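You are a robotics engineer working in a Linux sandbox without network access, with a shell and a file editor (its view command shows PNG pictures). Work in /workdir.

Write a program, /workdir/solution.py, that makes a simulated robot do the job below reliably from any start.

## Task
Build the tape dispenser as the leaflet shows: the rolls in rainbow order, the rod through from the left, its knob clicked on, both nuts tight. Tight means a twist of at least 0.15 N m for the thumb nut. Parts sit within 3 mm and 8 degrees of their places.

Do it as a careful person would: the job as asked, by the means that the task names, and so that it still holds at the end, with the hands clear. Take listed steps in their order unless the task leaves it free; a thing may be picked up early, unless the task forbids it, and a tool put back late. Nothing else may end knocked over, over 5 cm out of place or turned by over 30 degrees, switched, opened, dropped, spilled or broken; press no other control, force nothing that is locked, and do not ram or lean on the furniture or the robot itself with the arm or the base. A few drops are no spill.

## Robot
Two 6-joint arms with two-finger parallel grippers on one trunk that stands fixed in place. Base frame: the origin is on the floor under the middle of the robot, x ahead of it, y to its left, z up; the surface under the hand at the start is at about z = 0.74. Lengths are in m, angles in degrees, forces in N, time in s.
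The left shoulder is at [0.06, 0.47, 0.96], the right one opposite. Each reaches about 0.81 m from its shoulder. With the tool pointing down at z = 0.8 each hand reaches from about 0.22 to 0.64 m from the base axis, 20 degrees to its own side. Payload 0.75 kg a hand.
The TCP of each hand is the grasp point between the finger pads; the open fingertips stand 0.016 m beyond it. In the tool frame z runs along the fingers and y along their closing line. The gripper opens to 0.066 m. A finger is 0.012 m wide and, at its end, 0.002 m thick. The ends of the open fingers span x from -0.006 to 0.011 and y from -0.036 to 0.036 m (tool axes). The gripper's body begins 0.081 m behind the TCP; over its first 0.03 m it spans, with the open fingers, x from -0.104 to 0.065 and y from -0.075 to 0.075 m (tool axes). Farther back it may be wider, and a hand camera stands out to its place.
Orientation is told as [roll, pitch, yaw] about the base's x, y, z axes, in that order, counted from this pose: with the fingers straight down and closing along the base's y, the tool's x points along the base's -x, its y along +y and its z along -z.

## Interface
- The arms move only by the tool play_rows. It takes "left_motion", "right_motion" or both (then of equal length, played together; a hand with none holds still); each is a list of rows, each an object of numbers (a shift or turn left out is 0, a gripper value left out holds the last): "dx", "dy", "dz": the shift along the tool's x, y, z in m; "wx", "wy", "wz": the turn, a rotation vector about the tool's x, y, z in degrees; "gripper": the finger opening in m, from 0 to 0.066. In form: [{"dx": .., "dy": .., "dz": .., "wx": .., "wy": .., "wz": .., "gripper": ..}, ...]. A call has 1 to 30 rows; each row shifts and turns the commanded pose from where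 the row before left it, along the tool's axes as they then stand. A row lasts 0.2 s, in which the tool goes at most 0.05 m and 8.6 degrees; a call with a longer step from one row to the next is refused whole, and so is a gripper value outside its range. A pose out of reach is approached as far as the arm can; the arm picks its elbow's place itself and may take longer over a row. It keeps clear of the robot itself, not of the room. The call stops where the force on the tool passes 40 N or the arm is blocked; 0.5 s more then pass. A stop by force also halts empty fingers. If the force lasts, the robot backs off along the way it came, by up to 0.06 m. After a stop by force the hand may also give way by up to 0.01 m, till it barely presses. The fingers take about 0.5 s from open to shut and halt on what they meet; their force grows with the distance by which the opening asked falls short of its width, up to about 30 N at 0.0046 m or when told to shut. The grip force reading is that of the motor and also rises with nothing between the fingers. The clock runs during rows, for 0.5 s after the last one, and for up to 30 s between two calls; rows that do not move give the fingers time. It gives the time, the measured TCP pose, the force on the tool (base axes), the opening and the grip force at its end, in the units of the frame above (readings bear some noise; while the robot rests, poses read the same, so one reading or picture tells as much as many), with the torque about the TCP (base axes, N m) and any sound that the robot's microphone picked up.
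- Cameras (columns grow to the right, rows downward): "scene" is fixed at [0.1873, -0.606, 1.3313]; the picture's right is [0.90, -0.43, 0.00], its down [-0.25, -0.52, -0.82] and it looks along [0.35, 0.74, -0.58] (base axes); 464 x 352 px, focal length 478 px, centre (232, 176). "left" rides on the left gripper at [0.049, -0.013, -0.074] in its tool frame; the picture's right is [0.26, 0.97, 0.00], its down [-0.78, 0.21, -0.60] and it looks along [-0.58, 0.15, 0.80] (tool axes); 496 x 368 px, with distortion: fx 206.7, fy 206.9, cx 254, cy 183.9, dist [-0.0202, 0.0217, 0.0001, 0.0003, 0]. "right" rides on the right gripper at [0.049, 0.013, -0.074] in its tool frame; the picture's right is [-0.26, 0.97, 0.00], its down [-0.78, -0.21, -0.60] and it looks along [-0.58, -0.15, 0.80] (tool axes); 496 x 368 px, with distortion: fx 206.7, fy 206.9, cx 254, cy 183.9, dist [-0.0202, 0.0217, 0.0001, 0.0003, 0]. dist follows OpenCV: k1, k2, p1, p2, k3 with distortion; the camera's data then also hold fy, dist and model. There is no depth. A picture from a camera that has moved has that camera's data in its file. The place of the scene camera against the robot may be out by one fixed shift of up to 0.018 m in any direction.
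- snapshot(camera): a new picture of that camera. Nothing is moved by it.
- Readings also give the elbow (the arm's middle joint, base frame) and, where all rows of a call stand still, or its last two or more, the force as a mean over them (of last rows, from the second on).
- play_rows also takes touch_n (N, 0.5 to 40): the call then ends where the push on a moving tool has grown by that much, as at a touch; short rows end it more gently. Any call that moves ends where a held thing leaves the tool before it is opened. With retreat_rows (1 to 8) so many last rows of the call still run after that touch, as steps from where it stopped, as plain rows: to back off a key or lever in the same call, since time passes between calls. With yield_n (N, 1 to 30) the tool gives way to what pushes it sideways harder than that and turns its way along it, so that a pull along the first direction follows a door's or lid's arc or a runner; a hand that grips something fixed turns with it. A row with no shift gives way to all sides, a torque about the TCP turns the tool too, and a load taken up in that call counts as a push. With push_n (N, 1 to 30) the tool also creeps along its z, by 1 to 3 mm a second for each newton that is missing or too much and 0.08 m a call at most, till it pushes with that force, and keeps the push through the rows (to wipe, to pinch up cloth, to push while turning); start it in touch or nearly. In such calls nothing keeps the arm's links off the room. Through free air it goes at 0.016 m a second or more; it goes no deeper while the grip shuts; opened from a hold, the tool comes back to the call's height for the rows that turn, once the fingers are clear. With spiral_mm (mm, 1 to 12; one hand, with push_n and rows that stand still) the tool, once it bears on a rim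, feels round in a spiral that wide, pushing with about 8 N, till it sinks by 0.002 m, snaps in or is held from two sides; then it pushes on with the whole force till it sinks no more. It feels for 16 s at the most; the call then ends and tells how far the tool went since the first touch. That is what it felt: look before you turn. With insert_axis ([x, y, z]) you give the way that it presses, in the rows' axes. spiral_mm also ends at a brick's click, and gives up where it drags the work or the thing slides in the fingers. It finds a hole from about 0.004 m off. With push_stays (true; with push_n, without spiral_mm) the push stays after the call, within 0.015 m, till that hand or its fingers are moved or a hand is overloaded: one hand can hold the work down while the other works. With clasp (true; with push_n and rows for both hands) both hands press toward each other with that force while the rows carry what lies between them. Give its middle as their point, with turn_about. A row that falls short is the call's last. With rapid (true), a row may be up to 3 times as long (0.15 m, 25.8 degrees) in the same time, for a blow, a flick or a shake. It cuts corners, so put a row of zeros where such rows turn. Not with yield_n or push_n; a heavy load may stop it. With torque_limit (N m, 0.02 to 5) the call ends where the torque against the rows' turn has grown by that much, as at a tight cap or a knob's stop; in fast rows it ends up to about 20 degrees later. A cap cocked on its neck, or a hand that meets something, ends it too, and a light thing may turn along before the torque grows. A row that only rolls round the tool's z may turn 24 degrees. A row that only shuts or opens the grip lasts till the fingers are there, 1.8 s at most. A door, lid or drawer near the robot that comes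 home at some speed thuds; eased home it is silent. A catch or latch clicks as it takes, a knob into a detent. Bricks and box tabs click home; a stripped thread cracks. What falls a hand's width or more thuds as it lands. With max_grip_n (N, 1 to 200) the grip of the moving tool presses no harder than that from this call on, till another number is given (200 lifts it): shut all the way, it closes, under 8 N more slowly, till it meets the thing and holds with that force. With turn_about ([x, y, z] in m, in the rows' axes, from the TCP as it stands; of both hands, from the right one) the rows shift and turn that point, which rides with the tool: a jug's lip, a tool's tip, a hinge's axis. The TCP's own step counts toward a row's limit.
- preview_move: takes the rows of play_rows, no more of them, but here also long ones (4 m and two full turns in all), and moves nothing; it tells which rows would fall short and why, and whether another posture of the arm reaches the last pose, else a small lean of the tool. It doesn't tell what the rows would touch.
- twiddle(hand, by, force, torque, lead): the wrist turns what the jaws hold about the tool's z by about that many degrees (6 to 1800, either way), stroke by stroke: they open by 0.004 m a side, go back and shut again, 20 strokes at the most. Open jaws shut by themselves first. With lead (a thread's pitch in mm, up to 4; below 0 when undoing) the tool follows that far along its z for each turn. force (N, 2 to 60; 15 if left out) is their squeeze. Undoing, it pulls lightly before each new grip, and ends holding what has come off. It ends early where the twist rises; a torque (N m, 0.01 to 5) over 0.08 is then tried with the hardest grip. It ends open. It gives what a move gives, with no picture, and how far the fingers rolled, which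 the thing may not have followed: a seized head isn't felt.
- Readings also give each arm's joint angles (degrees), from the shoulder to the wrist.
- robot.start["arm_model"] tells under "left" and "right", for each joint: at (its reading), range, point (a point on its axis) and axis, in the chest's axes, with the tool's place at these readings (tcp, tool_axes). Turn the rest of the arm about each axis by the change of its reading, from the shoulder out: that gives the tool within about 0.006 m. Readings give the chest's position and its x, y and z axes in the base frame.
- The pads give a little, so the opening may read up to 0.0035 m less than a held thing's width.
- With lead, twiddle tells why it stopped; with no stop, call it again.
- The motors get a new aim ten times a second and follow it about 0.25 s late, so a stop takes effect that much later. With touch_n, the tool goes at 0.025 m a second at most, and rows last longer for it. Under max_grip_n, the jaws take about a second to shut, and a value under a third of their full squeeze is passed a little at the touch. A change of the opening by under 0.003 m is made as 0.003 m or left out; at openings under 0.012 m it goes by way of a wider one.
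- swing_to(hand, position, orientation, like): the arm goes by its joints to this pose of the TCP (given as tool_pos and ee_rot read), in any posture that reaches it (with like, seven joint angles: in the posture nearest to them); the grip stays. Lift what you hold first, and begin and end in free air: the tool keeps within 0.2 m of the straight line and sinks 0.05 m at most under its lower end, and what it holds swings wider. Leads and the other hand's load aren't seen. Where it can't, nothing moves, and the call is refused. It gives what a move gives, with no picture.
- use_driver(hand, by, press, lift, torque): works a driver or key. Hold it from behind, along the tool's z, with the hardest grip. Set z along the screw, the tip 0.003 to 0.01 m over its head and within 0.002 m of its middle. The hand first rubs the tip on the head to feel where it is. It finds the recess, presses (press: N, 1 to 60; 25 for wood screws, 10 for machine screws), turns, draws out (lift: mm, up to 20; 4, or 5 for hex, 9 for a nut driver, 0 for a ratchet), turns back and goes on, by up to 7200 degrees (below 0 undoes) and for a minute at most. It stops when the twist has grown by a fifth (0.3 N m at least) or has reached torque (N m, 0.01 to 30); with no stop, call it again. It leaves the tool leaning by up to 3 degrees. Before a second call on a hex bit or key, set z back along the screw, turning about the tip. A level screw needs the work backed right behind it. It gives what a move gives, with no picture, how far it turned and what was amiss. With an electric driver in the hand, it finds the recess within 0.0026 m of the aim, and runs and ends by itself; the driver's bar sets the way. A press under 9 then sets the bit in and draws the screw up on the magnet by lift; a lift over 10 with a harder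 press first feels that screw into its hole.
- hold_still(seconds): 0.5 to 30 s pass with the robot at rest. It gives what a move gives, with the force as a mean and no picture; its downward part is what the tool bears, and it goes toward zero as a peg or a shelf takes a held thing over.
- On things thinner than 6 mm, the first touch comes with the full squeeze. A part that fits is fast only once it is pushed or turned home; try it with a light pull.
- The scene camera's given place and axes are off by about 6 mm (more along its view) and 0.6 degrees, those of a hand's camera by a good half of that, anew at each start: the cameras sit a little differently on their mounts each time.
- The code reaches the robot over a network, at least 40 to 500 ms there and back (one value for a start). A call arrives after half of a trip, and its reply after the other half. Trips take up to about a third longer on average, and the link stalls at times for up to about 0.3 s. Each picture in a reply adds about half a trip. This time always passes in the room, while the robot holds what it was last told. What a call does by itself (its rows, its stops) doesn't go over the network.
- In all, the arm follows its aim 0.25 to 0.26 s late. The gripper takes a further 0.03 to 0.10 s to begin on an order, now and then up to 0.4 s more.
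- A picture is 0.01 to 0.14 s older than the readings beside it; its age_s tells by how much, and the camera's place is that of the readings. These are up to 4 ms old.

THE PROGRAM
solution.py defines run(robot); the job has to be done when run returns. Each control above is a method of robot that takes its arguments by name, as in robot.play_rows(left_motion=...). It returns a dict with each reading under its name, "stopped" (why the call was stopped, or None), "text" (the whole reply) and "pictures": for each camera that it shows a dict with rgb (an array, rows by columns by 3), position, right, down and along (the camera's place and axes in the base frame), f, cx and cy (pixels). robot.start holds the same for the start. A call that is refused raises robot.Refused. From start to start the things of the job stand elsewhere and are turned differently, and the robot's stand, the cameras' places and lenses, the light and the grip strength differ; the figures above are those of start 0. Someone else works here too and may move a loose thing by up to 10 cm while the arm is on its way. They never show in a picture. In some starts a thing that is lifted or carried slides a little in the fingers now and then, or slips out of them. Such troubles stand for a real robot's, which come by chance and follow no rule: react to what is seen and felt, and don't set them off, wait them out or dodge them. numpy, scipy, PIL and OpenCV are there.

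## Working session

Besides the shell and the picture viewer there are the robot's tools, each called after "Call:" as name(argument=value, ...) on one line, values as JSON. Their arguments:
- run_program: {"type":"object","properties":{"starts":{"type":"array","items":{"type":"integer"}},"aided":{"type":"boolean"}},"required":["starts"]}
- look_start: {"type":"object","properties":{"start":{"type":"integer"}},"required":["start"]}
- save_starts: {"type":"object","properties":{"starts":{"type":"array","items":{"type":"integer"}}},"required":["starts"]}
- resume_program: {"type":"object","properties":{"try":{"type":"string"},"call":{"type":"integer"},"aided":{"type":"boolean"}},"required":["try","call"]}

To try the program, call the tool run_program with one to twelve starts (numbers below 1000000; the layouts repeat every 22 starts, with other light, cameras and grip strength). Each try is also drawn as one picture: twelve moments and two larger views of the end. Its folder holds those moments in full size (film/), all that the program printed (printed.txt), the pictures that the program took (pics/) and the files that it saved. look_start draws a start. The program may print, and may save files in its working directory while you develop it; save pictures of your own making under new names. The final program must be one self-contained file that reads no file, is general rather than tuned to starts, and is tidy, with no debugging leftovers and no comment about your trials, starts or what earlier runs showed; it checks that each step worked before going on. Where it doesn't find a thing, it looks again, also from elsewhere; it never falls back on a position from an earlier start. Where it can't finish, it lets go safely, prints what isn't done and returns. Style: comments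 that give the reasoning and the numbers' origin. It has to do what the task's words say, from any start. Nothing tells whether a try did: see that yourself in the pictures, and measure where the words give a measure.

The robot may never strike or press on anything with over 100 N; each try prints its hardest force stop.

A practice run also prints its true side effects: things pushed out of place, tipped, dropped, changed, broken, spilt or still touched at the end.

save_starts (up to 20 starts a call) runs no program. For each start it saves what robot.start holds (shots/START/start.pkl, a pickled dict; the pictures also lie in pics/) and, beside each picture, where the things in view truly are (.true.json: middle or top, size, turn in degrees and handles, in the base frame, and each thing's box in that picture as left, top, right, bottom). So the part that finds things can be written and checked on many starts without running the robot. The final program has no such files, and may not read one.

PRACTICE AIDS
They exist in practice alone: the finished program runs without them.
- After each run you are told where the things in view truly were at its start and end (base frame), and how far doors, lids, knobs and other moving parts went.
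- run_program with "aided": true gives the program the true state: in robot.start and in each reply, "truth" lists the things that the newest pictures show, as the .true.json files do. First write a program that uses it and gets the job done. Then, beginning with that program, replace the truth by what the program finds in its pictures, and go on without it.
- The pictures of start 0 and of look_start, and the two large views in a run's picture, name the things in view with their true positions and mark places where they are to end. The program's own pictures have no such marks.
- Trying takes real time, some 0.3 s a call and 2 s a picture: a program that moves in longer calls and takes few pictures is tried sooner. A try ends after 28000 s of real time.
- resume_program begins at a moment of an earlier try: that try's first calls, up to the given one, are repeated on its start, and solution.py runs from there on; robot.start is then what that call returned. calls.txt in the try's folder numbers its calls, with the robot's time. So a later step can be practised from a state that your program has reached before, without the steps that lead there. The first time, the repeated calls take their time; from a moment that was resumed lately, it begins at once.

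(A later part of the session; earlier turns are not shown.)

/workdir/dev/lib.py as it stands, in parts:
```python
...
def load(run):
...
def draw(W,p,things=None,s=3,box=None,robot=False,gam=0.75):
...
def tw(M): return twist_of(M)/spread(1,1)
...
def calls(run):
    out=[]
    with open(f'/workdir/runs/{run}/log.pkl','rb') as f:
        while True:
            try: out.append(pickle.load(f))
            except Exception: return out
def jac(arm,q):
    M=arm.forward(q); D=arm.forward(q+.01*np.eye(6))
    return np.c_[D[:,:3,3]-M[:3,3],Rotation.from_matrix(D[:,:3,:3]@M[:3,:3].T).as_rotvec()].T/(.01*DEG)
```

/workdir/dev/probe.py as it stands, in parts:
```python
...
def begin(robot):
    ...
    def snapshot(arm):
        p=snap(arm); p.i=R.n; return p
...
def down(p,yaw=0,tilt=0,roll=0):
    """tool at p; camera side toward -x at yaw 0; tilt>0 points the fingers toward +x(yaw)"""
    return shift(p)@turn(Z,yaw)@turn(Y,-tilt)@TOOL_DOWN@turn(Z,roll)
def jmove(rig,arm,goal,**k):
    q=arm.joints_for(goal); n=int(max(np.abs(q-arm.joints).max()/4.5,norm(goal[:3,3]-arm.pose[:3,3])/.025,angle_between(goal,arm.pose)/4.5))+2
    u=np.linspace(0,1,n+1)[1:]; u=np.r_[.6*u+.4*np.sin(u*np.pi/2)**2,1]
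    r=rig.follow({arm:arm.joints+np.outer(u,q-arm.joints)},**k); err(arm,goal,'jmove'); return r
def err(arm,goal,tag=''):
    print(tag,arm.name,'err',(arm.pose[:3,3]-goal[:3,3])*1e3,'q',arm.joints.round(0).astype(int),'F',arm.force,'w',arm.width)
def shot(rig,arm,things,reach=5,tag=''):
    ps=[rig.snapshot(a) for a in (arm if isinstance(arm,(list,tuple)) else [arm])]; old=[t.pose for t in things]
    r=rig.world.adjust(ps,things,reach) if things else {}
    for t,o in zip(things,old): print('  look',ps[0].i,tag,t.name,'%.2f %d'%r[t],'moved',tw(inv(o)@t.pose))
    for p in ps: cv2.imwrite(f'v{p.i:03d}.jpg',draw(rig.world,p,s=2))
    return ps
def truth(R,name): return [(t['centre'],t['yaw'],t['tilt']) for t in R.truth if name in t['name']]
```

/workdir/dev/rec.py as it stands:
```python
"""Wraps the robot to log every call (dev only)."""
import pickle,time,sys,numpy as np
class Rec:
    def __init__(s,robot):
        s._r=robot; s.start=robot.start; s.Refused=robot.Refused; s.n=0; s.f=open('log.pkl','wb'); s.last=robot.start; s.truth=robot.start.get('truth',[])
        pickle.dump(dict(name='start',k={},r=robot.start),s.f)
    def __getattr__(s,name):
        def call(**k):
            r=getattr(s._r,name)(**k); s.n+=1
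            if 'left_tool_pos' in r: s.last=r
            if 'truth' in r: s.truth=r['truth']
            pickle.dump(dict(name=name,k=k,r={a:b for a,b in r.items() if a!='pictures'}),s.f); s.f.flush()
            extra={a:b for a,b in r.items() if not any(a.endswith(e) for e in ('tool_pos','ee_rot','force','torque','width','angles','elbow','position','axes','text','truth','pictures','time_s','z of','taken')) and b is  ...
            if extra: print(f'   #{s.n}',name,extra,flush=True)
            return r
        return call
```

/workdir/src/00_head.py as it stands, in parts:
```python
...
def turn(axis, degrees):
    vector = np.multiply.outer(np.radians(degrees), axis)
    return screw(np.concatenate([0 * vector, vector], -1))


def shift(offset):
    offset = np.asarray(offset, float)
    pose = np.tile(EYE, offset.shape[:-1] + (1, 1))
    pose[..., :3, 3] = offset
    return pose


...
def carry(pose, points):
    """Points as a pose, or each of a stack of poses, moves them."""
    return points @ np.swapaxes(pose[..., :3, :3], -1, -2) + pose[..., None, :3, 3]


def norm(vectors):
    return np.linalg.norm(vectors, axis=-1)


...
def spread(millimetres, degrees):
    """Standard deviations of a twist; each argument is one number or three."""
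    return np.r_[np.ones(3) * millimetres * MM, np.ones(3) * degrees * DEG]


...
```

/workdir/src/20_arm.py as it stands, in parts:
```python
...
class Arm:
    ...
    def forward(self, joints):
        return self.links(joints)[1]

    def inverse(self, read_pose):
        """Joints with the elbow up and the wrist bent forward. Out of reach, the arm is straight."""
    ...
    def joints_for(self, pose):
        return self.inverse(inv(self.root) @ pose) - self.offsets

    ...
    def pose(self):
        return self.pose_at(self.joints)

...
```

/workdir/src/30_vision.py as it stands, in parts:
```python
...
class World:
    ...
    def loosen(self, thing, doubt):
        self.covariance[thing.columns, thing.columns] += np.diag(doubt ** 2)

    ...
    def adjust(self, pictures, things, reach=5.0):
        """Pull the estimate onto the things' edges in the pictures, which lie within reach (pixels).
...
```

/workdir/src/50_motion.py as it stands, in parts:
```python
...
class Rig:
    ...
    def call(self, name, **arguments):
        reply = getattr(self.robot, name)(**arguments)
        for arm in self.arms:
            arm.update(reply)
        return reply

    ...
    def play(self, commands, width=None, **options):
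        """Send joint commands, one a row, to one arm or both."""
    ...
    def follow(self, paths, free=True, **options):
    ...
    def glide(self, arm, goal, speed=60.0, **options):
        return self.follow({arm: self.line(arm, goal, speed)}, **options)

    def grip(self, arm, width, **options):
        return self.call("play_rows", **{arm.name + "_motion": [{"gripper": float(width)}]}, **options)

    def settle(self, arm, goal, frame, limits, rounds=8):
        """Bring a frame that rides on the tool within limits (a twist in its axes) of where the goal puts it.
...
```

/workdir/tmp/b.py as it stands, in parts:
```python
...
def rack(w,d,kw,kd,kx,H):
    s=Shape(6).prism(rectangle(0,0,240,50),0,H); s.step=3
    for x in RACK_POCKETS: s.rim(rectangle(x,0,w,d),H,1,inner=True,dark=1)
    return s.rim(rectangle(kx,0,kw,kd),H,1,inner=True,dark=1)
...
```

```bash
cd /workdir
cat >> dev/probe.py <<'E'
lib.trace=lambda *a:None
def which(robot):
    for s in range(22):
        if np.allclose(pickle.load(open(f'/workdir/shots/{s}/start.pkl','rb'))['left_tool_pos'],robot.start['left_tool_pos'],atol=1e-3): return s
def yaw_of(M): return np.degrees(np.arctan2(M[1,0],M[0,0]))
def tip(g,depth=0): return g@mm(-PAD_X,0,depth-FINGERTIP)
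def up(d): return mm(0,0,d)
def take(rig,arm,t,g,width,**k):
    jmove(rig,arm,up(50)@g,width=width); shot(rig,arm,[t]); rig.glide(arm,g,40); rig.settle(arm,g,EYE,spread(1,2),4); err(arm,g,'at')
    rig.grip(arm,0,**k); err(arm,g,'grip'); rig.world.set(t,t.pose,spread(1,1.5),arm)
E
cat > solution.py <<'E'
import sys; sys.path.insert(0,'/workdir/dev')
from probe import *
def run(robot):
    R,rig,W,T=begin(robot); {0:a,11:b,8:c}[which(robot)](R,rig,W,T,*rig.arms)
def a(R,rig,W,T,L,A):
    t=T['divider'][2]; home=t.pose; rack=T['plate rack'][0]
    jmove(rig,A,down((.33,-.3,.95),30))
    g=tip(down(home[:3,3]+26*MM*Z,yaw_of(home)+90),10)
    take(rig,L,t,g,.018); rig.glide(L,up(20)@g,20); shot(rig,L,[t,rack])
    def rel(tag): print(tag,tw(inv(home@mm(0,0,PLATE_FOOT+11))@t.pose@mm(0,0,PLATE_FOOT)),'F',L.force,L.width)
    for off in ((0,0),(1.2,0),(0,1.2),(2,0),(0,2),(-2,-2)):
        hand=inv(t.local); fr=t.local@mm(0,0,PLATE_FOOT)
        g=home@mm(*off,13.5)@hand; rig.glide(L,g,20); rig.settle(L,g,fr,spread((.4,.4,1.2),1),5); rel(f'over {off}')
        rig.glide(L,up(-10)@g,10,free=False); rel('  down')
        rig.glide(L,up(6)@g,20,free=False); W.loosen(t,spread(.5,1)); shot(rig,L,[t,rack])
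    for off in ((2,1.5),(-1.5,2)):
        hand=inv(t.local); fr=t.local@mm(0,0,PLATE_FOOT)
        g=home@mm(*off,13)@hand; rig.glide(L,g,20); rig.settle(L,g,fr,spread((.4,.4,1.2),1),5); rel(f'over {off}'); t0=R.last['time_s']
        r=rig.call('play_rows',left_motion=[{}]*3,push_n=6,spiral_mm=4); rel('spiral'); print(r['time_s']-t0,r['text'][-500:].split('chest axes')[-1])
        L.command=L.read_pose
        rig.glide(L,up(6)@g,20,free=False); err(L,up(6)@g); W.loosen(t,spread(.5,1)); shot(rig,L,[t,rack])
def b(R,rig,W,T,L,A):
    jmove(rig,L,down((.3,.3,1.),0))
    base=T['base'][0]; t=min(T['nut'],key=lambda t:norm(t.pose[:3,3]-A.shoulder)); print(t.pose[:3,3])
    g=tip(down(t.pose[:3,3],20),3); take(rig,A,t,g,.04); jmove(rig,A,up(80)@g); shot(rig,A,[t])
    studs=carry(base.pose,np.array([(x,STUD_Y,STUD_TOP+7.5) for x in STUDS])*MM); s=studs[norm(studs-A.shoulder).argmin()]
    def rel(tag): print(tag,(t.pose[:3,3]-s)*1e3,'F',A.force,A.width,A.joints[5].round())
    g=down(s,30)@shift(-t.local[:3,3]); jmove(rig,A,up(25)@g); shot(rig,A,[t,base]); g=down(s,30)@shift(-t.local[:3,3])
    rig.glide(A,up(2)@g,20); rig.settle(A,up(2)@g,t.local,spread((.4,.4,1.2),1),5); rel('over'); shot(rig,A,[t,base])
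    rig.glide(A,up(-7)@g,10,free=False); rel('down')
    for k in range(4):
        t0=R.last['time_s']; r=rig.call('twiddle',hand='right',by=(360,1800,1800,1800)[k],lead=2,torque=0.25); rel('twiddle'); print(r['time_s']-t0,r['text'].split('chest axes')[-1][55:],r['text'].split('time_s')[0])
        shot(rig,A,[]); print(truth(R,'nut'),truth(R,'base'))
    A.command=A.read_pose; g=up(50)@A.pose; rig.glide(A,g,free=False); err(A,g); shot(rig,A,[]); print(truth(R,'nut'))
def c(R,rig,W,T,L,A):
    jmove(rig,L,down((.3,.3,1.),0))
    base=T['base'][0]; b0=base.pose; print(b0[:3,3],yaw_of(b0))
    y=(yaw_of(b0)+90-30+90)%180-90+30
    g=tip(down((b0@mm(13,AXIS_Y-6,BASE_TOP))[:3,3],y),4.5); take(rig,A,base,g,.048)
    rig.glide(A,up(15)@g,20,free=False); err(A,up(15)@g,'lift'); W.loosen(base,spread(3,5)); shot(rig,A,[base],10); print(truth(R,'base'))
    g2=mm(-40,-20,2)@g@turn(Z,50); rig.glide(A,g2,50,free=False); err(A,g2,'slid'); shot(rig,A,[]); e=A.pose@inv(g)@b0; print(e[:3,3],yaw_of(e),truth(R,'base'))
    rig.grip(A,.046); rig.glide(A,up(60)@g2); W.set(base,shift((*e[:2,3],TABLE))@turn(Z,yaw_of(e)),spread((3,3,.02),(.01,.01,3))); shot(rig,A,[base],10); print(truth(R,'base'))
E
```

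```text
(no output)
```

Call:
run_program(starts=[0,8,11], aided=true)

```text
start 0: the program ran to its end; ended at 134 s after 78 calls; force stops 0; side effects: roll divider2 is still touched; picture: runs/009_start0/film.png
truly, at the start (base frame, m): dispenser base middle [0.424, -0.151, 0.767], turned 57.0 degrees; end plate middle [0.423, 0.222, 0.776], turned -99.0 degrees; end plate middle [0.394, 0.038, 0.776], turned -99.0 degrees; divider middle [0.418, 0.191, 0.772], turned -99.0 degrees; divider middle [0.413, 0.16, 0.772], turned -99.0 degrees; divider middle [0.408, 0.13, 0.772], turned -99.0 degrees; divider middle [0.403, 0.099, 0.772], turned -99.0 degrees; divider middle [0.398, 0.068, 0.772], turned -99.0 degrees; spotted tape roll middle [0.507, 0.134, 0.769], turned -86.0 degrees; spotted tape roll middle [0.5, 0.236, 0.769], turned -86.0 degrees; spotted tape roll middle [0.511, 0.066, 0.769], turned -86.0 degrees; spotted tape roll middle [0.502, 0.202, 0.769], turned -86.0 degrees; spotted tape roll middle [0.509, 0.1, 0.769], turned -86.0 degrees; spotted tape roll middle [0.504, 0.168, 0.769], turned -86.0 degrees; dispenser rod middle [0.62, 0.141, 0.762], turned -179.0 degrees; tear bar middle [0.532, 0.299, 0.746], turned -169.0 degrees
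truly, at the end (base frame, m): dispenser base middle [0.424, -0.151, 0.767], turned 57.0 degrees; end plate middle [0.427, 0.232, 0.776], turned -97.0 degrees; end plate middle [0.404, 0.047, 0.776], turned -97.0 degrees; divider middle [0.424, 0.201, 0.772], turned -97.0 degrees; divider middle [0.419, 0.17, 0.772], turned -97.0 degrees; divider middle [0.402, 0.136, 0.783], turned -99.0 degrees; divider middle [0.412, 0.11, 0.772], turned -97.0 degrees; divider middle [0.408, 0.08, 0.772], turned -97.0 degrees; spotted tape roll middle [0.507, 0.134, 0.769], turned -86.0 degrees; spotted tape roll middle [0.5, 0.236, 0.769], turned -86.0 degrees; spotted tape roll middle [0.502, 0.202, 0.769], turned -86.0 degrees; spotted tape roll middle [0.504, 0.168, 0.769], turned -86.0 degrees; dispenser rod middle [0.62, 0.141, 0.762], turned -179.0 degrees; tear bar middle [0.532, 0.299, 0.746], turned -169.0 degrees; thumb nut middle [0.652, -0.071, 0.747], turned 165.0 degrees; thumb nut middle [0.597, -0.176, 0.747], turned 34.0 degrees

start 8: the program ran to its end; ended at 28 s after 15 calls; force stops 0; side effects: none; picture: runs/009_start8/film.png
truly, at the start (base frame, m): dispenser base middle [0.452, -0.238, 0.767], turned -104.0 degrees; end plate middle [0.311, 0.064, 0.776], turned -99.0 degrees; end plate middle [0.283, -0.12, 0.776], turned -99.0 degrees; divider middle [0.306, 0.034, 0.772], turned -99.0 degrees; divider middle [0.302, 0.003, 0.772], turned -99.0 degrees; divider middle [0.297, -0.028, 0.772], turned -99.0 degrees; divider middle [0.292, -0.058, 0.772], turned -99.0 degrees; divider middle [0.287, -0.089, 0.772], turned -99.0 degrees; spotted tape roll middle [0.437, 0.01, 0.769], turned -84.0 degrees; spotted tape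 roll middle [0.395, 0.185, 0.747], turned -118.0 degrees; spotted tape roll middle [0.444, -0.057, 0.769], turned -84.0 degrees; spotted tape roll middle [0.602, 0.144, 0.747], turned 122.0 degrees; spotted tape roll middle [0.44, -0.023, 0.769], turned -84.0 degrees; spotted tape roll middle [0.468, 0.066, 0.761], turned 11.0 degrees; dispenser rod middle [0.612, -0.013, 0.762], turned 180.0 degrees; tear bar middle [0.588, -0.287, 0.757], turned -86.0 degrees
truly, at the end (base frame, m): dispenser base middle [0.429, -0.252, 0.767], turned -154.0 degrees; end plate middle [0.311, 0.064, 0.776], turned -99.0 degrees; end plate middle [0.283, -0.12, 0.776], turned -99.0 degrees; divider middle [0.306, 0.034, 0.772], turned -99.0 degrees; divider middle [0.302, 0.003, 0.772], turned -99.0 degrees; divider middle [0.297, -0.028, 0.772], turned -99.0 degrees; spotted tape roll middle [0.437, 0.01, 0.769], turned -84.0 degrees; spotted tape roll middle [0.395, 0.185, 0.747], turned -118.0 degrees; spotted tape roll middle [0.444, -0.057, 0.769], turned -84.0 degrees; spotted tape roll middle [0.602, 0.144, 0.747], turned 122.0 degrees; spotted tape roll middle [0.44, -0.023, 0.769], turned -84.0 degrees; spotted tape roll middle [0.468, 0.066, 0.761], turned 11.0 degrees; dispenser rod middle [0.612, -0.013, 0.762], turned 180.0 degrees; tear bar middle [0.588, -0.287, 0.757], turned -86.0 degrees; rod knob middle [0.448, -0.091, 0.761], turned -84.0 degrees; thumb nut middle [0.587, -0.251, 0.748], turned -5.0 degrees

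start 11: the program ran to its end; ended at 179 s after 27 calls; force stops 0; side effects: roll base is still touched; roll nut1 is still touched; picture: runs/009_start11/film.png
truly, at the start (base frame, m): dispenser base middle [0.422, -0.265, 0.767], turned -70.0 degrees; end plate middle [0.428, 0.121, 0.776], turned -94.0 degrees; end plate middle [0.416, -0.064, 0.776], turned -94.0 degrees; divider middle [0.426, 0.09, 0.772], turned -94.0 degrees; divider middle [0.424, 0.059, 0.772], turned -94.0 degrees; divider middle [0.422, 0.028, 0.772], turned -94.0 degrees; divider middle [0.42, -0.002, 0.772], turned -94.0 degrees; divider middle [0.418, -0.033, 0.772], turned -94.0 degrees; spotted tape roll middle [0.519, -0.015, 0.769], turned -93.0 degrees; spotted tape roll middle [0.636, 0.136, 0.747], turned -170.0 degrees; spotted tape roll middle [0.515, -0.083, 0.769], turned -93.0 degrees; spotted tape roll middle [0.523, 0.053, 0.769], turned -93.0 degrees; spotted tape roll middle [0.517, -0.049, 0.769], turned -93.0 degrees; spotted tape roll middle [0.521, 0.019, 0.769], turned -93.0 degrees; dispenser rod middle [0.638, -0.103, 0.762], turned -177.0 degrees; tear bar middle [0.592, -0.105, 0.762], turned -87.0 degrees
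truly, at the end (base frame, m): dispenser base middle [0.417, -0.274, 0.811], turned -67.0 degrees; end plate middle [0.428, 0.121, 0.776], turned -94.0 degrees; end plate middle [0.416, -0.064, 0.776], turned -94.0 degrees; divider middle [0.426, 0.09, 0.772], turned -94.0 degrees; divider middle [0.424, 0.059, 0.772], turned -94.0 degrees; divider middle [0.422, 0.028, 0.772], turned -94.0 degrees; divider middle [0.42, -0.002, 0.772], turned -94.0 degrees; divider middle [0.418, -0.033, 0.772], turned -94.0 degrees; spotted tape roll middle [0.519, -0.015, 0.769], turned -93.0 degrees; spotted tape roll middle [0.636, 0.136, 0.747], turned -170.0 degrees; spotted tape roll middle [0.515, -0.083, 0.769], turned -93.0 degrees; spotted tape roll middle [0.523, 0.053, 0.769], turned -93.0 degrees; spotted tape roll middle [0.517, -0.049, 0.769], turned -93.0 degrees; spotted tape roll middle [0.521, 0.019, 0.769], turned -93.0 degrees; dispenser rod middle [0.638, -0.103, 0.762], turned -177.0 degrees; tear bar middle [0.592, -0.105, 0.762], turned -87.0 degrees
```

```bash
cd /workdir && W=400 ./o 0; W=400 ./o 11; ./o 8
```

```text
/workdir/runs/009_start0
jmove right err [ 0.06 -1.47 1.22] q [ 31 -4 116 2 68 1] F [ 14.30 7.80 1.20] w 0.066
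jmove left err [ 0.13 0.39 1.79] q [44 34 80 -1 67 36] F [ 0.60 -1.00 5.80] w 0.0178
 look 3 divider 1.00 26 moved [-0.00 -0.00 0.00 0.00 -0.01 -0.01]
at left err [ 0.12 -0.27 0.93] q [44 38 82 -1 60 35] F [ 2.70 -2.40 4.60] w 0.0178
grip left err [ 0.42 0.23 0.62] q [44 38 82 -1 60 35] F [ 2.30 -2.10 8.50] w 0.003
 look 7 divider 0.80 15 moved [ 0.41 0.08 -0.10 0.02 0.38 -0.18]
 look 7 plate rack 0.54 122 moved [-0.01 -0.01 -0.00 -0.00 0.00 -0.00]
over (0, 0) [ 0.28 1.81 2.46 0.22 -0.04 -0.11] F [-5.60 5.70 -4.00] 0.003
 down [ 2.64 4.30 0.21 0.92 -0.54 -0.10] F [ 5.20 -4.10 9.20] 0.003
 look 16 divider 0.93 15 moved [ 0.18 0.13 -0.05 -0.02 0.11 -0.48]
 look 16 plate rack 0.42 113 moved [-0.01 -0.01 -0.00 -0.00 0.00 0.00]
over (1.2, 0) [ 1.53 0.56 1.99 -0.13 0.25 0.00] F [-10.70 10.30 -0.50] 0.003
 down [ 4.08 4.42 -0.24 0.68 -0.33 0.02] F [ 5.50 -5.10 13.50] 0.003
 look 25 divider 0.93 14 moved [ 0.08 0.25 -0.01 0.17 -0.00 -0.39]
 look 25 plate rack 0.65 109 moved [-0.01 -0.01 -0.00 -0.00 0.00 0.00]
over (0, 1.2) [ 0.65 1.86 1.61 0.05 -0.04 -0.18] F [ 2.50 -3.40 -0.10] 0.003
 down [ 2.12 4.64 -0.35 0.65 -0.33 -0.07] F [-4.50 3.90 11.10] 0.003
 look 34 divider 1.00 14 moved [ 0.08 0.12 -0.02 -0.07 -0.11 -0.33]
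 look 34 plate rack 0.70 114 moved [-0.01 -0.01 -0.00 -0.00 0.00 -0.00]
over (2, 0) [ 2.76 0.92 2.66 0.35 0.15 -0.10] F [ 0.70 -1.20 0.30] 0.003
 down [ 3.64 1.98 0.01 0.57 -0.34 -0.09] F [-7.50 5.20 10.90] 0.003
 look 43 divider 1.00 14 moved [ 0.13 0.19 -0.02 -0.01 -0.07 -0.24]
 look 43 plate rack 0.66 112 moved [-0.01 -0.01 -0.00 -0.00 0.00 -0.00]
over (0, 2) [-0.48 1.28 2.56 -0.44 -0.14 -0.26] F [ 2.30 -2.40 0.60] 0.003
 down [-0.39 0.86 -6.37 -0.34 0.07 -0.34] F [ 3.30 -2.00 6.30] 0.003
 look 52 divider 1.00 16 moved [-0.13 0.07 -0.03 -0.25 0.17 -0.11]
 look 52 plate rack 0.08 111 moved [-0.00 -0.00 -0.00 -0.00 0.00 0.00]
over (-2, -2) [-1.81 -1.67 2.00 0.10 0.05 -0.14] F [ 3.10 -1.30 -4.50] 0.003
 down [-1.74 -1.32 -3.17 0.11 -0.25 0.07] F [ 2.90 -2.70 5.90] 0.003
 look 60 divider 1.00 16 moved [-0.11 0.13 -0.02 -0.22 0.09 -0.08]
 look 60 plate rack 0.18 157 moved [ 0.00 -0.00 0.00 -0.00 -0.00 -0.00]
over (2, 1.5) [ 1.90 1.49 1.25 0.59 -0.25 -0.12] F [ 5.50 -5.40 1.90] 0.003
 #67 play_rows {'the left tool went since the first touch': [0.0075, 0.0073, -0.0009]}
spiral [-3.24 12.01 -0.86 1.87 -1.39 -0.72] F [-15.60 10.10 10.30] 0.003
12.900000000000006 : [[1.0, 0.0, 0.0002], [0.0, 1.0, 0.0], [-0.0002, 0.0, 1.0]]
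 left err [ 3.41 4.37 -1.62] q [44 36 82 -2 62 37] F [-10.70 10.90 -0.50] w 0.003
 look 69 divider 0.88 16 moved [-0.07 0.09 0.00 -0.22 -0.03 -0.11]
 look 69 plate rack 0.21 117 moved [-0.00 -0.00 -0.00 0.00 -0.00 -0.00]
over (-1.5, 2) [-0.36 4.31 -0.36 0.27 -0.08 0.07] F [ 4.10 -2.70 6.00] 0.003
 #76 play_rows {'the left tool went since the first touch': [-0.0084, -0.0016, -0.001]}
spiral [ 3.66 -2.81 -1.31 0.88 -0.76 0.08] F [ 10.40 -12.20 11.20] 0.003
10.899999999999991 : [[1.0, 0.0, 0.0002], [0.0, 1.0, 0.0001], [-0.0002, -0.0001, 1.0]]
 left err [-7.02 4.79 -9.05] q [44 36 85 -1 61 36] F [-13.50 11.30 4.20] w 0.003
 look 78 divider 1.00 17 moved [ 0.02 -0.00 -0.01 -0.36 -0.21 -0.02]
 look 78 plate rack 0.21 152 moved [ 0.00 0.00 0.00 -0.00 -0.00 -0.00]
/workdir/runs/009_start11
jmove left err [-0.31 0.81 4.50] q [ 34 -11 113 1 79 35] F [11.30 -8.10 4.40] w 0.066
[ 0.58 -0.37 0.75]
jmove right err [-2.17 0.29 -1.73] q [ 10 46 67 1 68 -12] F [-21.60 -2.60 3.20] w 0.04
 look 3 nut 0.88 34 moved [ 0.00 -0.01 0.01 -0.03 0.03 0.00]
at right err [-0.27 0.74 -0.78] q [ 10 51 67 1 63 -13] F [-21.70 -4.10 4.50] w 0.04
grip right err [ 1.52 1.06 -0.75] q [ 10 51 67 1 63 -13] F [-8.60 -2.70 4.20] w 0.0228
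jmove right err [-2.08 -0.89 -6.53] q [ 10 44 65 1 72 -13] F [-2.80 1.10 -9.10] w 0.0228
 look 7 nut 0.73 30 moved [-0.13 -1.11 0.42 0.30 -0.16 -0.01]
jmove right err [ 2.54 1.35 2.73] q [ 19 17 112 1 52 -13] F [15.70 4.60 -5.20] w 0.0224
 look 9 nut 0.83 30 moved [ 0.05 0.02 0.08 0.09 -0.12 0.00]
 look 9 base 0.94 181 moved [-0.00 -0.00 0.00 -0.00 0.00 -0.00]
over [ 0.22 -0.26 2.74] F [ 3.10 0.40 2.90] 0.0224 -14.0
 look 16 nut 0.90 30 moved [ 0.05 0.04 0.06 0.01 -0.06 0.00]
 look 16 base 0.95 158 moved [-0.00 0.00 0.00 -0.00 0.00 0.00]
down [ 0.63 0.42 -7.14] F [ 4.40 0.70 8.80] 0.0224 -14.0
 #18 twiddle {'fingers rolled': 291.0, 'strokes': 5}
twiddle [ 2.69 3.04 -24.39] F [ 1.80 0.90 4.20] 0.0658 171.0
67.19999999999999 ingers rolled: 291.0
strokes: 5 
[] [([0.422, -0.264, 0.767], -70.0, 0)]
 #20 twiddle {'stopped': 'the grip shut on nothing', 'fingers rolled': 0.0, 'strokes': 0}
twiddle [ 6.17 1.06 -41.43] F [ 0.60 -3.10 6.50] 0.0342 174.0
45.80000000000001 .0001, 1.0]]
fingers rolled: 0.0
strokes: 0
stopped: the grip shut on nothing 
[] [([0.421, -0.259, 0.768], -71.0, 1)]
 #22 twiddle {'stopped': 'the jaws are shut, and hold nothing', 'fingers rolled': 0.0, 'strokes': 0}
twiddle [ 6.17 0.54 -40.93] F [ 1.60 -3.20 7.30] 0.0336 174.0
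3.0999999999999943 .0001, 1.0]]
fingers rolled: 0.0
strokes: 0
stopped: the jaws are shut, and hold nothing 
[] [([0.421, -0.259, 0.769], -71.0, 1)]
 #24 twiddle {'stopped': 'the arm has no room for the strokes', 'fingers rolled': 3.0, 'strokes': 3}
twiddle [ 6.56 -2.37 -39.59] F [-4.50 1.30 -0.30] 0.0162 174.0
25.19999999999999 ingers rolled: 3.0
strokes: 3
stopped: the arm has no room for the strokes 
[] [([0.421, -0.27, 0.768], -68.0, 0)]
 right err [-2.25 -4.22 -6.65] q [ 17 21 112 4 52 174] F [ -2.20 -0.60 -14.20] w 0.0156
[]
/workdir/runs/009_start8
jmove left err [-1.61 2.48 4.51] q [ 34 -13 114 3 76 32] F [ 9.70 -8.60 4.70] w 0.066
[ 0.45 -0.24 0.74] -104.42555556955878
jmove right err [ 1.08 -1.75 1.69] q [27 32 91 -1 58 43] F [ 4.10 0.50 5.90] w 0.048
 look 3 base 0.92 291 moved [-0.01 -0.01 0.00 -0.00 0.00 0.00]
at right err [ 0.08 -0.55 -0.80] q [ 27 38 91 0 52 43] F [-4.20 -1.80 -0.20] w 0.048
grip right err [-0.31 -0.25 -0.80] q [ 27 38 91 0 52 43] F [-4.10 -1.20 1.00] w 0.0345
lift right err [-4.34 -1.12 -9.73] q [ 28 38 91 0 53 43] F [ 9.50 4.70 -12.60] w 0.0345
 look 10 base 0.97 166 moved [ 0.19 -0.40 0.50 0.46 0.06 -0.10]
[([0.447, -0.24, 0.773], -104.0, 1)]
slid right err [-1.69 -0.69 -3.11] q [ 28 32 104 0 45 92] F [15.10 7.90 -9.00] w 0.0345
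[ 0.43 -0.25 0.74] -153.45908407393216 [([0.429, -0.252, 0.767], -153.0, 0)]
 look 15 base 0.98 300 moved [-0.16 -0.42 -0.00 -0.00 -0.00 -0.09]
[([0.429, -0.252, 0.767], -154.0, 0)]
```

```bash
cd /workdir && cat > m <<'E'
#!/usr/bin/env python3
# m cols scale x0,y0,x1,y1|- files... -> tmp/a.png
import sys,cv2,numpy as np
n=int(sys.argv[1]); s=float(sys.argv[2]); ims=[]
for f in sys.argv[4:]:
    im=cv2.imread(f)
    if sys.argv[3]!='-': x0,y0,x1,y1=map(int,sys.argv[3].split(',')); im=im[y0:y1,x0:x1]
    im=cv2.resize(im,None,fx=s,fy=s,interpolation=cv2.INTER_AREA if s<1 else cv2.INTER_CUBIC)
    if ims: im=cv2.resize(im,ims[0].shape[1::-1])
    cv2.putText(im,f.split('/')[-1][:-4],(4,im.shape[0]-6),0,.5,(0,255,255),1); ims.append(im)
while len(ims)%n: ims.append(ims[0]*0)
cv2.imwrite('/workdir/tmp/a.png',np.vstack([np.hstack(ims[i:i+n]) for i in range(0,len(ims),n)]))
E
chmod +x m; ./m 3 0.8 200,0,800,480 runs/009_start11/v0{09,16,19,21}.jpg runs/009_start0/v0{03,07}.jpg; python3 - <<'E'
import sys; sys.path.insert(0,'/workdir/dev')
from lib import *
L=calls('009_start11'); print(L[18]['r']['text'][-420:])
E
```

```text
ight_ee_rot: [-1.7, -2.4, -153.7]
right_force: [1.8, 0.9, 4.2]
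right_mean force: [1.03, 0.61, 3.88]
right_wrist_torque: [-0.18, 0.33, 0.07]
right_width: 0.0658
right_grip_force: 0.0
right_joint angles: [19.0, 23.9, 0.0, 113.7, 2.0, 45.0, 171.3]
right_elbow: [0.2259, -0.4129, 1.2101]
chest position: [-0.0001, -0.0, 0.9599]
chest axes: [[1.0, 0.0, 0.0], [0.0, 1.0, 0.0], [0.0, 0.0, 1.0]]
fingers rolled: 291.0
strokes: 5
```

View /workdir/tmp/a.png

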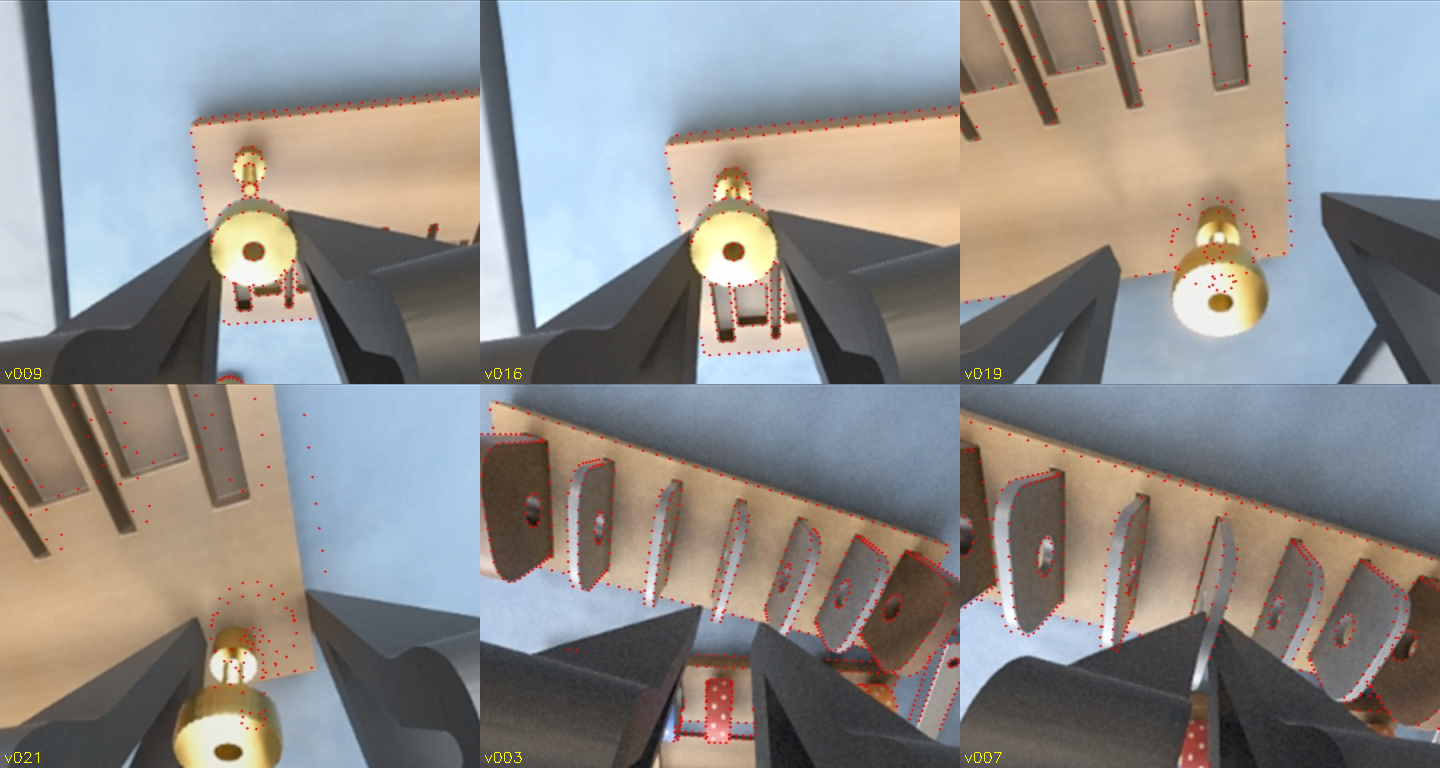

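```bash
cd /workdir
cat > tmp/f.py <<'E'
import sys; sys.path.insert(0,'/workdir/dev')
from lib import *
L=calls('008_start0')
for h in('right','left'):
  for b,name in ((0,'q5'),(1,'q4'),(2,'q1')):
    S=L[4+26*b:30+26*b]; print(h,name)
    q=np.array([l['r'][h+'_joint angles'] for l in S]); F=np.array([l['r'][h+'_force'] for l in S]); d=np.array([.8,.6 if h=='right' else -.6,0])
    print(' Fr',' '.join('%.0f'%x for x in F@d)); print(' Fz',' '.join('%.0f'%x for x in F[:,2])); print(' q5',' '.join('%.0f'%x for x in 10*(q[:,5]-q[0,5])))
    if b==0: print(' q3',' '.join('%.0f'%x for x in 10*(q[:,3]-q[0,3])))
E
python3 tmp/f.py
```

```text
right q5
 Fr -7 -7 -10 -3 -3 0 3 2 -1 -1 7 6 8 6 4 -2 -5 -8 -8 -8 -7 -4 -3 -3 6 6
 Fz -3 -2 -3 -2 -1 -1 -2 -1 -2 -1 -0 1 1 0 0 -2 -2 -2 -3 -3 -2 -1 0 1 2 2
 q5 0 0 0 0 1 1 1 1 1 2 2 2 2 2 2 2 3 3 3 4 4 4 4 4 0 0
 q3 0 0 0 -1 -1 -1 -1 -1 -1 -1 -1 -1 0 0 0 0 0 0 -1 -1 -1 -2 -2 -2 -2 -2
right q4
 Fr 5 5 5 1 5 11 10 5 4 4 4 4 5 -1 -1 3 4 9 8 -0 -7 -2 -5 -4 -4 -3
 Fz 2 1 0 0 2 2 2 1 1 -1 -0 1 -0 0 -1 1 0 2 2 -1 -3 -1 -2 -2 -1 -3
 q5 0 -1 -1 -1 -1 -2 -2 -2 -2 -2 -2 -2 -2 -2 -2 -3 -3 -3 -3 -3 -3 -3 -3 -3 -3 -2
right q1
 Fr -3 -4 0 1 -6 -4 -3 -3 -2 -7 0 -1 4 5 4 -3 -4 3 3 3 0 -0 4 -2 -1 5
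 Fz -2 -1 -0 1 -2 -2 -1 -1 -0 -3 0 0 0 0 1 -1 -1 1 0 0 -0 -0 1 0 0 1
 q5 0 0 0 0 0 0 0 0 0 1 1 1 1 1 1 1 1 1 1 1 1 1 1 1 1 1
left q5
 Fr 3 12 13 -10 1 4 3 5 4 -3 -2 -4 4 6 -5 -2 5 -5 -1 0 5 6 4 6 6 5
 Fz 1 3 2 -3 -2 0 -1 -0 -1 -2 -2 -2 -1 1 -1 0 1 -1 -1 0 2 1 0 1 2 2
 q5 0 -1 -3 1 1 1 1 1 1 6 6 6 6 5 5 5 5 4 4 3 2 -2 -1 -1 -1 -1
 q3 0 1 2 2 2 2 2 2 2 1 1 1 1 1 1 1 1 1 1 0 1 1 1 1 1 1
left q4
 Fr 6 -2 6 7 -1 -1 6 -0 -5 5 -3 -5 -11 -5 -5 6 5 -5 -8 7 -3 -5 5 6 -10 0
 Fz 1 -0 2 1 0 -0 2 -0 -2 2 -0 -2 -2 -0 -2 2 1 -2 -2 3 -2 -0 2 3 -3 2
 q5 0 0 0 0 0 -1 -1 -1 -1 -1 -1 3 3 3 3 2 1 1 1 0 1 1 1 -1 2 1
left q1
 Fr -7 -1 6 -7 -1 -0 3 -2 7 13 -1 5 -2 -9 -1 -1 5 3 9 -6 4 4 2 6 -11 -3
 Fz -1 1 3 -1 -0 0 -0 -1 2 2 -2 4 -1 -3 -0 1 1 1 3 -2 2 2 1 1 -4 0
 q5 0 -1 -1 0 -2 1 -1 -3 -3 -3 -2 -2 -3 -1 -1 -1 -3 -2 -4 -2 -3 -2 -6 -5 -1 -1
```

```bash
cd /workdir && cat > solution.py <<'E'
import sys; sys.path.insert(0,'/workdir/dev')
from probe import *
FLAT=lambda a,b:spread((a,a,.001),(.001,.001,b))
def run(robot):
    R,rig,W,T=begin(robot); s=which(robot)
    if s==11: b(R,rig,W,T,*rig.arms)
    else: a(R,rig,W,T,*rig.arms,tilt={0:0,8:35}[s])
def a(R,rig,W,T,L,A,tilt):
    rng=np.random.default_rng(1)
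    t=T['divider'][2]; rack=T['plate rack'][0]; rest=[x for x in T['divider']+T['end plate'] if x is not t]
    for x in rest: W.set(x,x.pose,spread(.2,.3),rack)
    H=lambda:rack.pose@mm(0,0,AXIS_Z)
    jmove(rig,A,down((.33,-.35,.95),30))
    g=tip(down(H()[:3,3]+16*MM*Z,yaw_of(H())+90,tilt))
    take(rig,L,t,g,.018); rig.glide(L,up(22)@g,20); shot(rig,L,[t,rack])
    def rel(tag): print(tag,tw(inv(H()@mm(0,0,PLATE_FOOT+11))@t.pose@mm(0,0,PLATE_FOOT)),'Fz',L.force[2])
    for k in range(9):
        off=rng.uniform(-1,1,2); amp=(1.5,2.2,1)[k%3]
        foot=H()@mm(*off,PLATE_FOOT+11); fr=t.local@mm(0,0,PLATE_FOOT)
        g=foot@mm(0,2,5)@turn(X,4)@inv(fr); rig.glide(L,g,20); rig.settle(L,g,fr,spread((.7,1,1.5),(1,1,.6)),3); rel(f'over {off} {amp}')
        n=22; u=np.arange(1,n+1)/n; z=5-13*u; w=np.clip(-z/5,0,1); ph=np.arange(n)*2*np.pi/5; e=np.clip((1-u)*6,0,1)
        P=foot@mm(amp*e*np.sin(ph),2*(1-w)+amp*e*np.cos(ph),z)@turn(X,4*np.clip((z+7)/4,0,1))@inv(fr)
        rig.follow({L:L.joints_for(P)},free=False); rel('  down')
        rig.glide(L,up(12)@foot@inv(fr),20,free=False); W.loosen(t,spread(.3,1)); W.loosen(rack,FLAT(3,2)); p=rig.snapshot(L); o=rack.pose,t.pose; r=W.adjust([p],[t,rack]+rest,8)
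        print('    rack',tw(inv(o[0])@rack.pose)[[0,1,5]],'%.2f'%r[rack][0],'plate',tw(inv(o[1])@t.pose)); cv2.imwrite(f'v{p.i:03d}.jpg',draw(W,p,s=2))
def swing(rig,arm,q):
    M=arm.forward(q); r=rig.call('swing_to',hand=arm.name,position=M[:3,3].tolist(),orientation=Rotation.from_matrix((M@TOOL_DOWN)[:3,:3]).as_euler('xyz',degrees=True).tolist()); arm.command=M; return r
def b(R,rig,W,T,L,A):
    jmove(rig,L,down((.42,.2,.9),-30,0))
    c=L.joints+L.sag(L.joints); swing(rig,L,c); t0=R.last['time_s']; t1=time.time()
    for j,step in ((4,.08),(3,.08)):
        out=[]; F=[]; p0=L.read_pose[:3,3]; J=jac(L,L.joints)[:3,j]*DEG
        for k in range(16):
            c=c+np.eye(6)[j]*step*(1 if k<8 else -1); swing(rig,L,c); out.append((L.read_pose[:3,3]-p0)@J/(J@J)); F.append(L.force[0])
        print(j,' '.join('%d'%round(100*x) for x in out)); print('   F',' '.join('%.0f'%x for x in F))
    print('swing time',(R.last['time_s']-t0)/32,(time.time()-t1)/32)
    base=T['base'][0]; t=min(T['nut'],key=lambda t:norm(t.pose[:3,3]-A.shoulder))
    g=down(t.pose[:3,3],20)@mm(-.5,0,4.5-FINGERTIP); take(rig,A,t,g,.04); jmove(rig,A,up(80)@g); shot(rig,A,[t]); print(tw(t.local))
    studs=carry(base.pose,np.array([(x,STUD_Y,STUD_TOP+7.5) for x in STUDS])*MM); s=studs[norm(studs-A.shoulder).argmin()]
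    def rel(tag): print(tag,(t.pose[:3,3]-s)*1e3,'F',A.force,'T',R.last['right_wrist_torque'][2],A.width,A.joints[5].round())
    g=down(s,140)@shift(-t.local[:3,3]); jmove(rig,A,up(25)@g); shot(rig,A,[t,base]); g=down(s,140)@shift(-t.local[:3,3])
    rig.glide(A,up(2)@g,20); rig.settle(A,up(2)@g,t.local,spread((.6,.6,1.2),1),5); rel('over')
    rig.glide(A,up(-12)@g,10,free=False); rel('down'); held=t.local
    for k in range(9):
        c=A.inverse(A.command); rig.play({A:c+np.outer(np.arange(1,13)*20,np.eye(6)[5])}); rel('turned')
        rig.grip(A,.034); W.set(t,shift(t.pose[:3,3]),spread((1,1,2),.1)); W.loosen(base,FLAT(2,2)); shot(rig,A,[t,base]); print('nut z',t.pose[2,3]*1e3-740,truth(R,'base'))
        s=np.r_[t.pose[:2,3],s[2]]; g=down(t.pose[:3,3],140)@shift(-held[2,3]*Z); q=A.joints_for(g)
        rig.follow({A:np.array([np.r_[q[:5],A.joints[5]]]*2)}); c=A.inverse(A.command); rig.play({A:c-np.outer(np.arange(1,13)*20,np.eye(6)[5])})
        rig.settle(A,g,held,spread(.8,2),3); rig.grip(A,0); W.set(t,t.pose,spread(1,1),A)
E
```

```text
(no output)
```

Call:
run_program(starts=[0,8,11], aided=true)

```text
start 0: the program ran to its end; ended at 114 s after 53 calls; force stops 0; side effects: roll divider2 is still touched; picture: runs/010_start0/film.png
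truly, at the start (base frame, m): dispenser base middle [0.424, -0.151, 0.767], turned 57.0 degrees; end plate middle [0.423, 0.222, 0.776], turned -99.0 degrees; end plate middle [0.394, 0.038, 0.776], turned -99.0 degrees; divider middle [0.418, 0.191, 0.772], turned -99.0 degrees; divider middle [0.413, 0.16, 0.772], turned -99.0 degrees; divider middle [0.408, 0.13, 0.772], turned -99.0 degrees; divider middle [0.403, 0.099, 0.772], turned -99.0 degrees; divider middle [0.398, 0.068, 0.772], turned -99.0 degrees; spotted tape roll middle [0.507, 0.134, 0.769], turned -86.0 degrees; spotted tape roll middle [0.5, 0.236, 0.769], turned -86.0 degrees; spotted tape roll middle [0.511, 0.066, 0.769], turned -86.0 degrees; spotted tape roll middle [0.502, 0.202, 0.769], turned -86.0 degrees; spotted tape roll middle [0.509, 0.1, 0.769], turned -86.0 degrees; spotted tape roll middle [0.504, 0.168, 0.769], turned -86.0 degrees; dispenser rod middle [0.62, 0.141, 0.762], turned -179.0 degrees; tear bar middle [0.532, 0.299, 0.746], turned -169.0 degrees
truly, at the end (base frame, m): dispenser base middle [0.424, -0.151, 0.767], turned 57.0 degrees; end plate middle [0.421, 0.221, 0.776], turned -99.0 degrees; end plate middle [0.394, 0.037, 0.776], turned -98.0 degrees; divider middle [0.417, 0.191, 0.772], turned -99.0 degrees; divider middle [0.412, 0.16, 0.772], turned -99.0 degrees; divider middle [0.413, 0.13, 0.79], turned -98.0 degrees; divider middle [0.403, 0.098, 0.772], turned -98.0 degrees; divider middle [0.399, 0.068, 0.772], turned -98.0 degrees; spotted tape roll middle [0.507, 0.134, 0.769], turned -86.0 degrees; spotted tape roll middle [0.5, 0.236, 0.769], turned -86.0 degrees; spotted tape roll middle [0.509, 0.1, 0.769], turned -86.0 degrees; spotted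 tape roll middle [0.504, 0.168, 0.769], turned -86.0 degrees; dispenser rod middle [0.62, 0.141, 0.762], turned -179.0 degrees; tear bar middle [0.532, 0.299, 0.746], turned -169.0 degrees; thumb nut middle [0.652, -0.071, 0.747], turned 165.0 degrees; thumb nut middle [0.597, -0.176, 0.747], turned 34.0 degrees

start 8: the program ran to its end; ended at 115 s after 54 calls; force stops 0; side effects: roll divider2 is still touched; picture: runs/010_start8/film.png
truly, at the start (base frame, m): dispenser base middle [0.452, -0.238, 0.767], turned -104.0 degrees; end plate middle [0.311, 0.064, 0.776], turned -99.0 degrees; end plate middle [0.283, -0.12, 0.776], turned -99.0 degrees; divider middle [0.306, 0.034, 0.772], turned -99.0 degrees; divider middle [0.302, 0.003, 0.772], turned -99.0 degrees; divider middle [0.297, -0.028, 0.772], turned -99.0 degrees; divider middle [0.292, -0.058, 0.772], turned -99.0 degrees; divider middle [0.287, -0.089, 0.772], turned -99.0 degrees; spotted tape roll middle [0.437, 0.01, 0.769], turned -84.0 degrees; spotted tape roll middle [0.395, 0.185, 0.747], turned -118.0 degrees; spotted tape roll middle [0.444, -0.057, 0.769], turned -84.0 degrees; spotted tape roll middle [0.602, 0.144, 0.747], turned 122.0 degrees; spotted tape roll middle [0.44, -0.023, 0.769], turned -84.0 degrees; spotted tape roll middle [0.468, 0.066, 0.761], turned 11.0 degrees; dispenser rod middle [0.612, -0.013, 0.762], turned 180.0 degrees; tear bar middle [0.588, -0.287, 0.757], turned -86.0 degrees
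truly, at the end (base frame, m): dispenser base middle [0.452, -0.238, 0.767], turned -104.0 degrees; end plate middle [0.312, 0.073, 0.776], turned -99.0 degrees; end plate middle [0.282, -0.112, 0.776], turned -99.0 degrees; divider middle [0.306, 0.042, 0.772], turned -100.0 degrees; divider middle [0.301, 0.011, 0.772], turned -99.0 degrees; divider middle [0.294, -0.021, 0.791], turned -99.0 degrees; divider middle [0.291, -0.05, 0.772], turned -99.0 degrees; divider middle [0.286, -0.081, 0.772], turned -99.0 degrees; spotted tape roll middle [0.437, 0.01, 0.769], turned -84.0 degrees; spotted tape roll middle [0.395, 0.185, 0.747], turned -118.0 degrees; spotted tape roll middle [0.444, -0.057, 0.769], turned -84.0 degrees; spotted tape roll middle [0.602, 0.144, 0.747], turned 122.0 degrees; spotted tape roll middle [0.44, -0.023, 0.769], turned -84.0 degrees; spotted tape roll middle [0.468, 0.066, 0.761], turned 11.0 degrees; dispenser rod middle [0.612, -0.013, 0.762], turned 180.0 degrees; tear bar middle [0.588, -0.287, 0.757], turned -86.0 degrees

start 11: the program ran to its end; ended at 180 s after 103 calls; force stops 0; side effects: none; picture: runs/010_start11/film.png
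truly, at the start (base frame, m): dispenser base middle [0.422, -0.265, 0.767], turned -70.0 degrees; end plate middle [0.428, 0.121, 0.776], turned -94.0 degrees; end plate middle [0.416, -0.064, 0.776], turned -94.0 degrees; divider middle [0.426, 0.09, 0.772], turned -94.0 degrees; divider middle [0.424, 0.059, 0.772], turned -94.0 degrees; divider middle [0.422, 0.028, 0.772], turned -94.0 degrees; divider middle [0.42, -0.002, 0.772], turned -94.0 degrees; divider middle [0.418, -0.033, 0.772], turned -94.0 degrees; spotted tape roll middle [0.519, -0.015, 0.769], turned -93.0 degrees; spotted tape roll middle [0.636, 0.136, 0.747], turned -170.0 degrees; spotted tape roll middle [0.515, -0.083, 0.769], turned -93.0 degrees; spotted tape roll middle [0.523, 0.053, 0.769], turned -93.0 degrees; spotted tape roll middle [0.517, -0.049, 0.769], turned -93.0 degrees; spotted tape roll middle [0.521, 0.019, 0.769], turned -93.0 degrees; dispenser rod middle [0.638, -0.103, 0.762], turned -177.0 degrees; tear bar middle [0.592, -0.105, 0.762], turned -87.0 degrees
truly, at the end (base frame, m): dispenser base middle [0.415, -0.26, 0.767], turned -71.0 degrees; end plate middle [0.428, 0.121, 0.776], turned -94.0 degrees; end plate middle [0.416, -0.064, 0.776], turned -94.0 degrees; divider middle [0.426, 0.09, 0.772], turned -94.0 degrees; divider middle [0.424, 0.059, 0.772], turned -94.0 degrees; divider middle [0.422, 0.028, 0.772], turned -94.0 degrees; divider middle [0.42, -0.002, 0.772], turned -94.0 degrees; divider middle [0.418, -0.033, 0.772], turned -94.0 degrees; spotted tape roll middle [0.519, -0.015, 0.769], turned -93.0 degrees; spotted tape roll middle [0.636, 0.136, 0.747], turned -170.0 degrees; spotted tape roll middle [0.515, -0.083, 0.769],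 turned -93.0 degrees; spotted tape roll middle [0.523, 0.053, 0.769], turned -93.0 degrees; spotted tape roll middle [0.517, -0.049, 0.769], turned -93.0 degrees; spotted tape roll middle [0.521, 0.019, 0.769], turned -93.0 degrees; dispenser rod middle [0.638, -0.103, 0.762], turned -177.0 degrees; tear bar middle [0.592, -0.105, 0.762], turned -87.0 degrees
```

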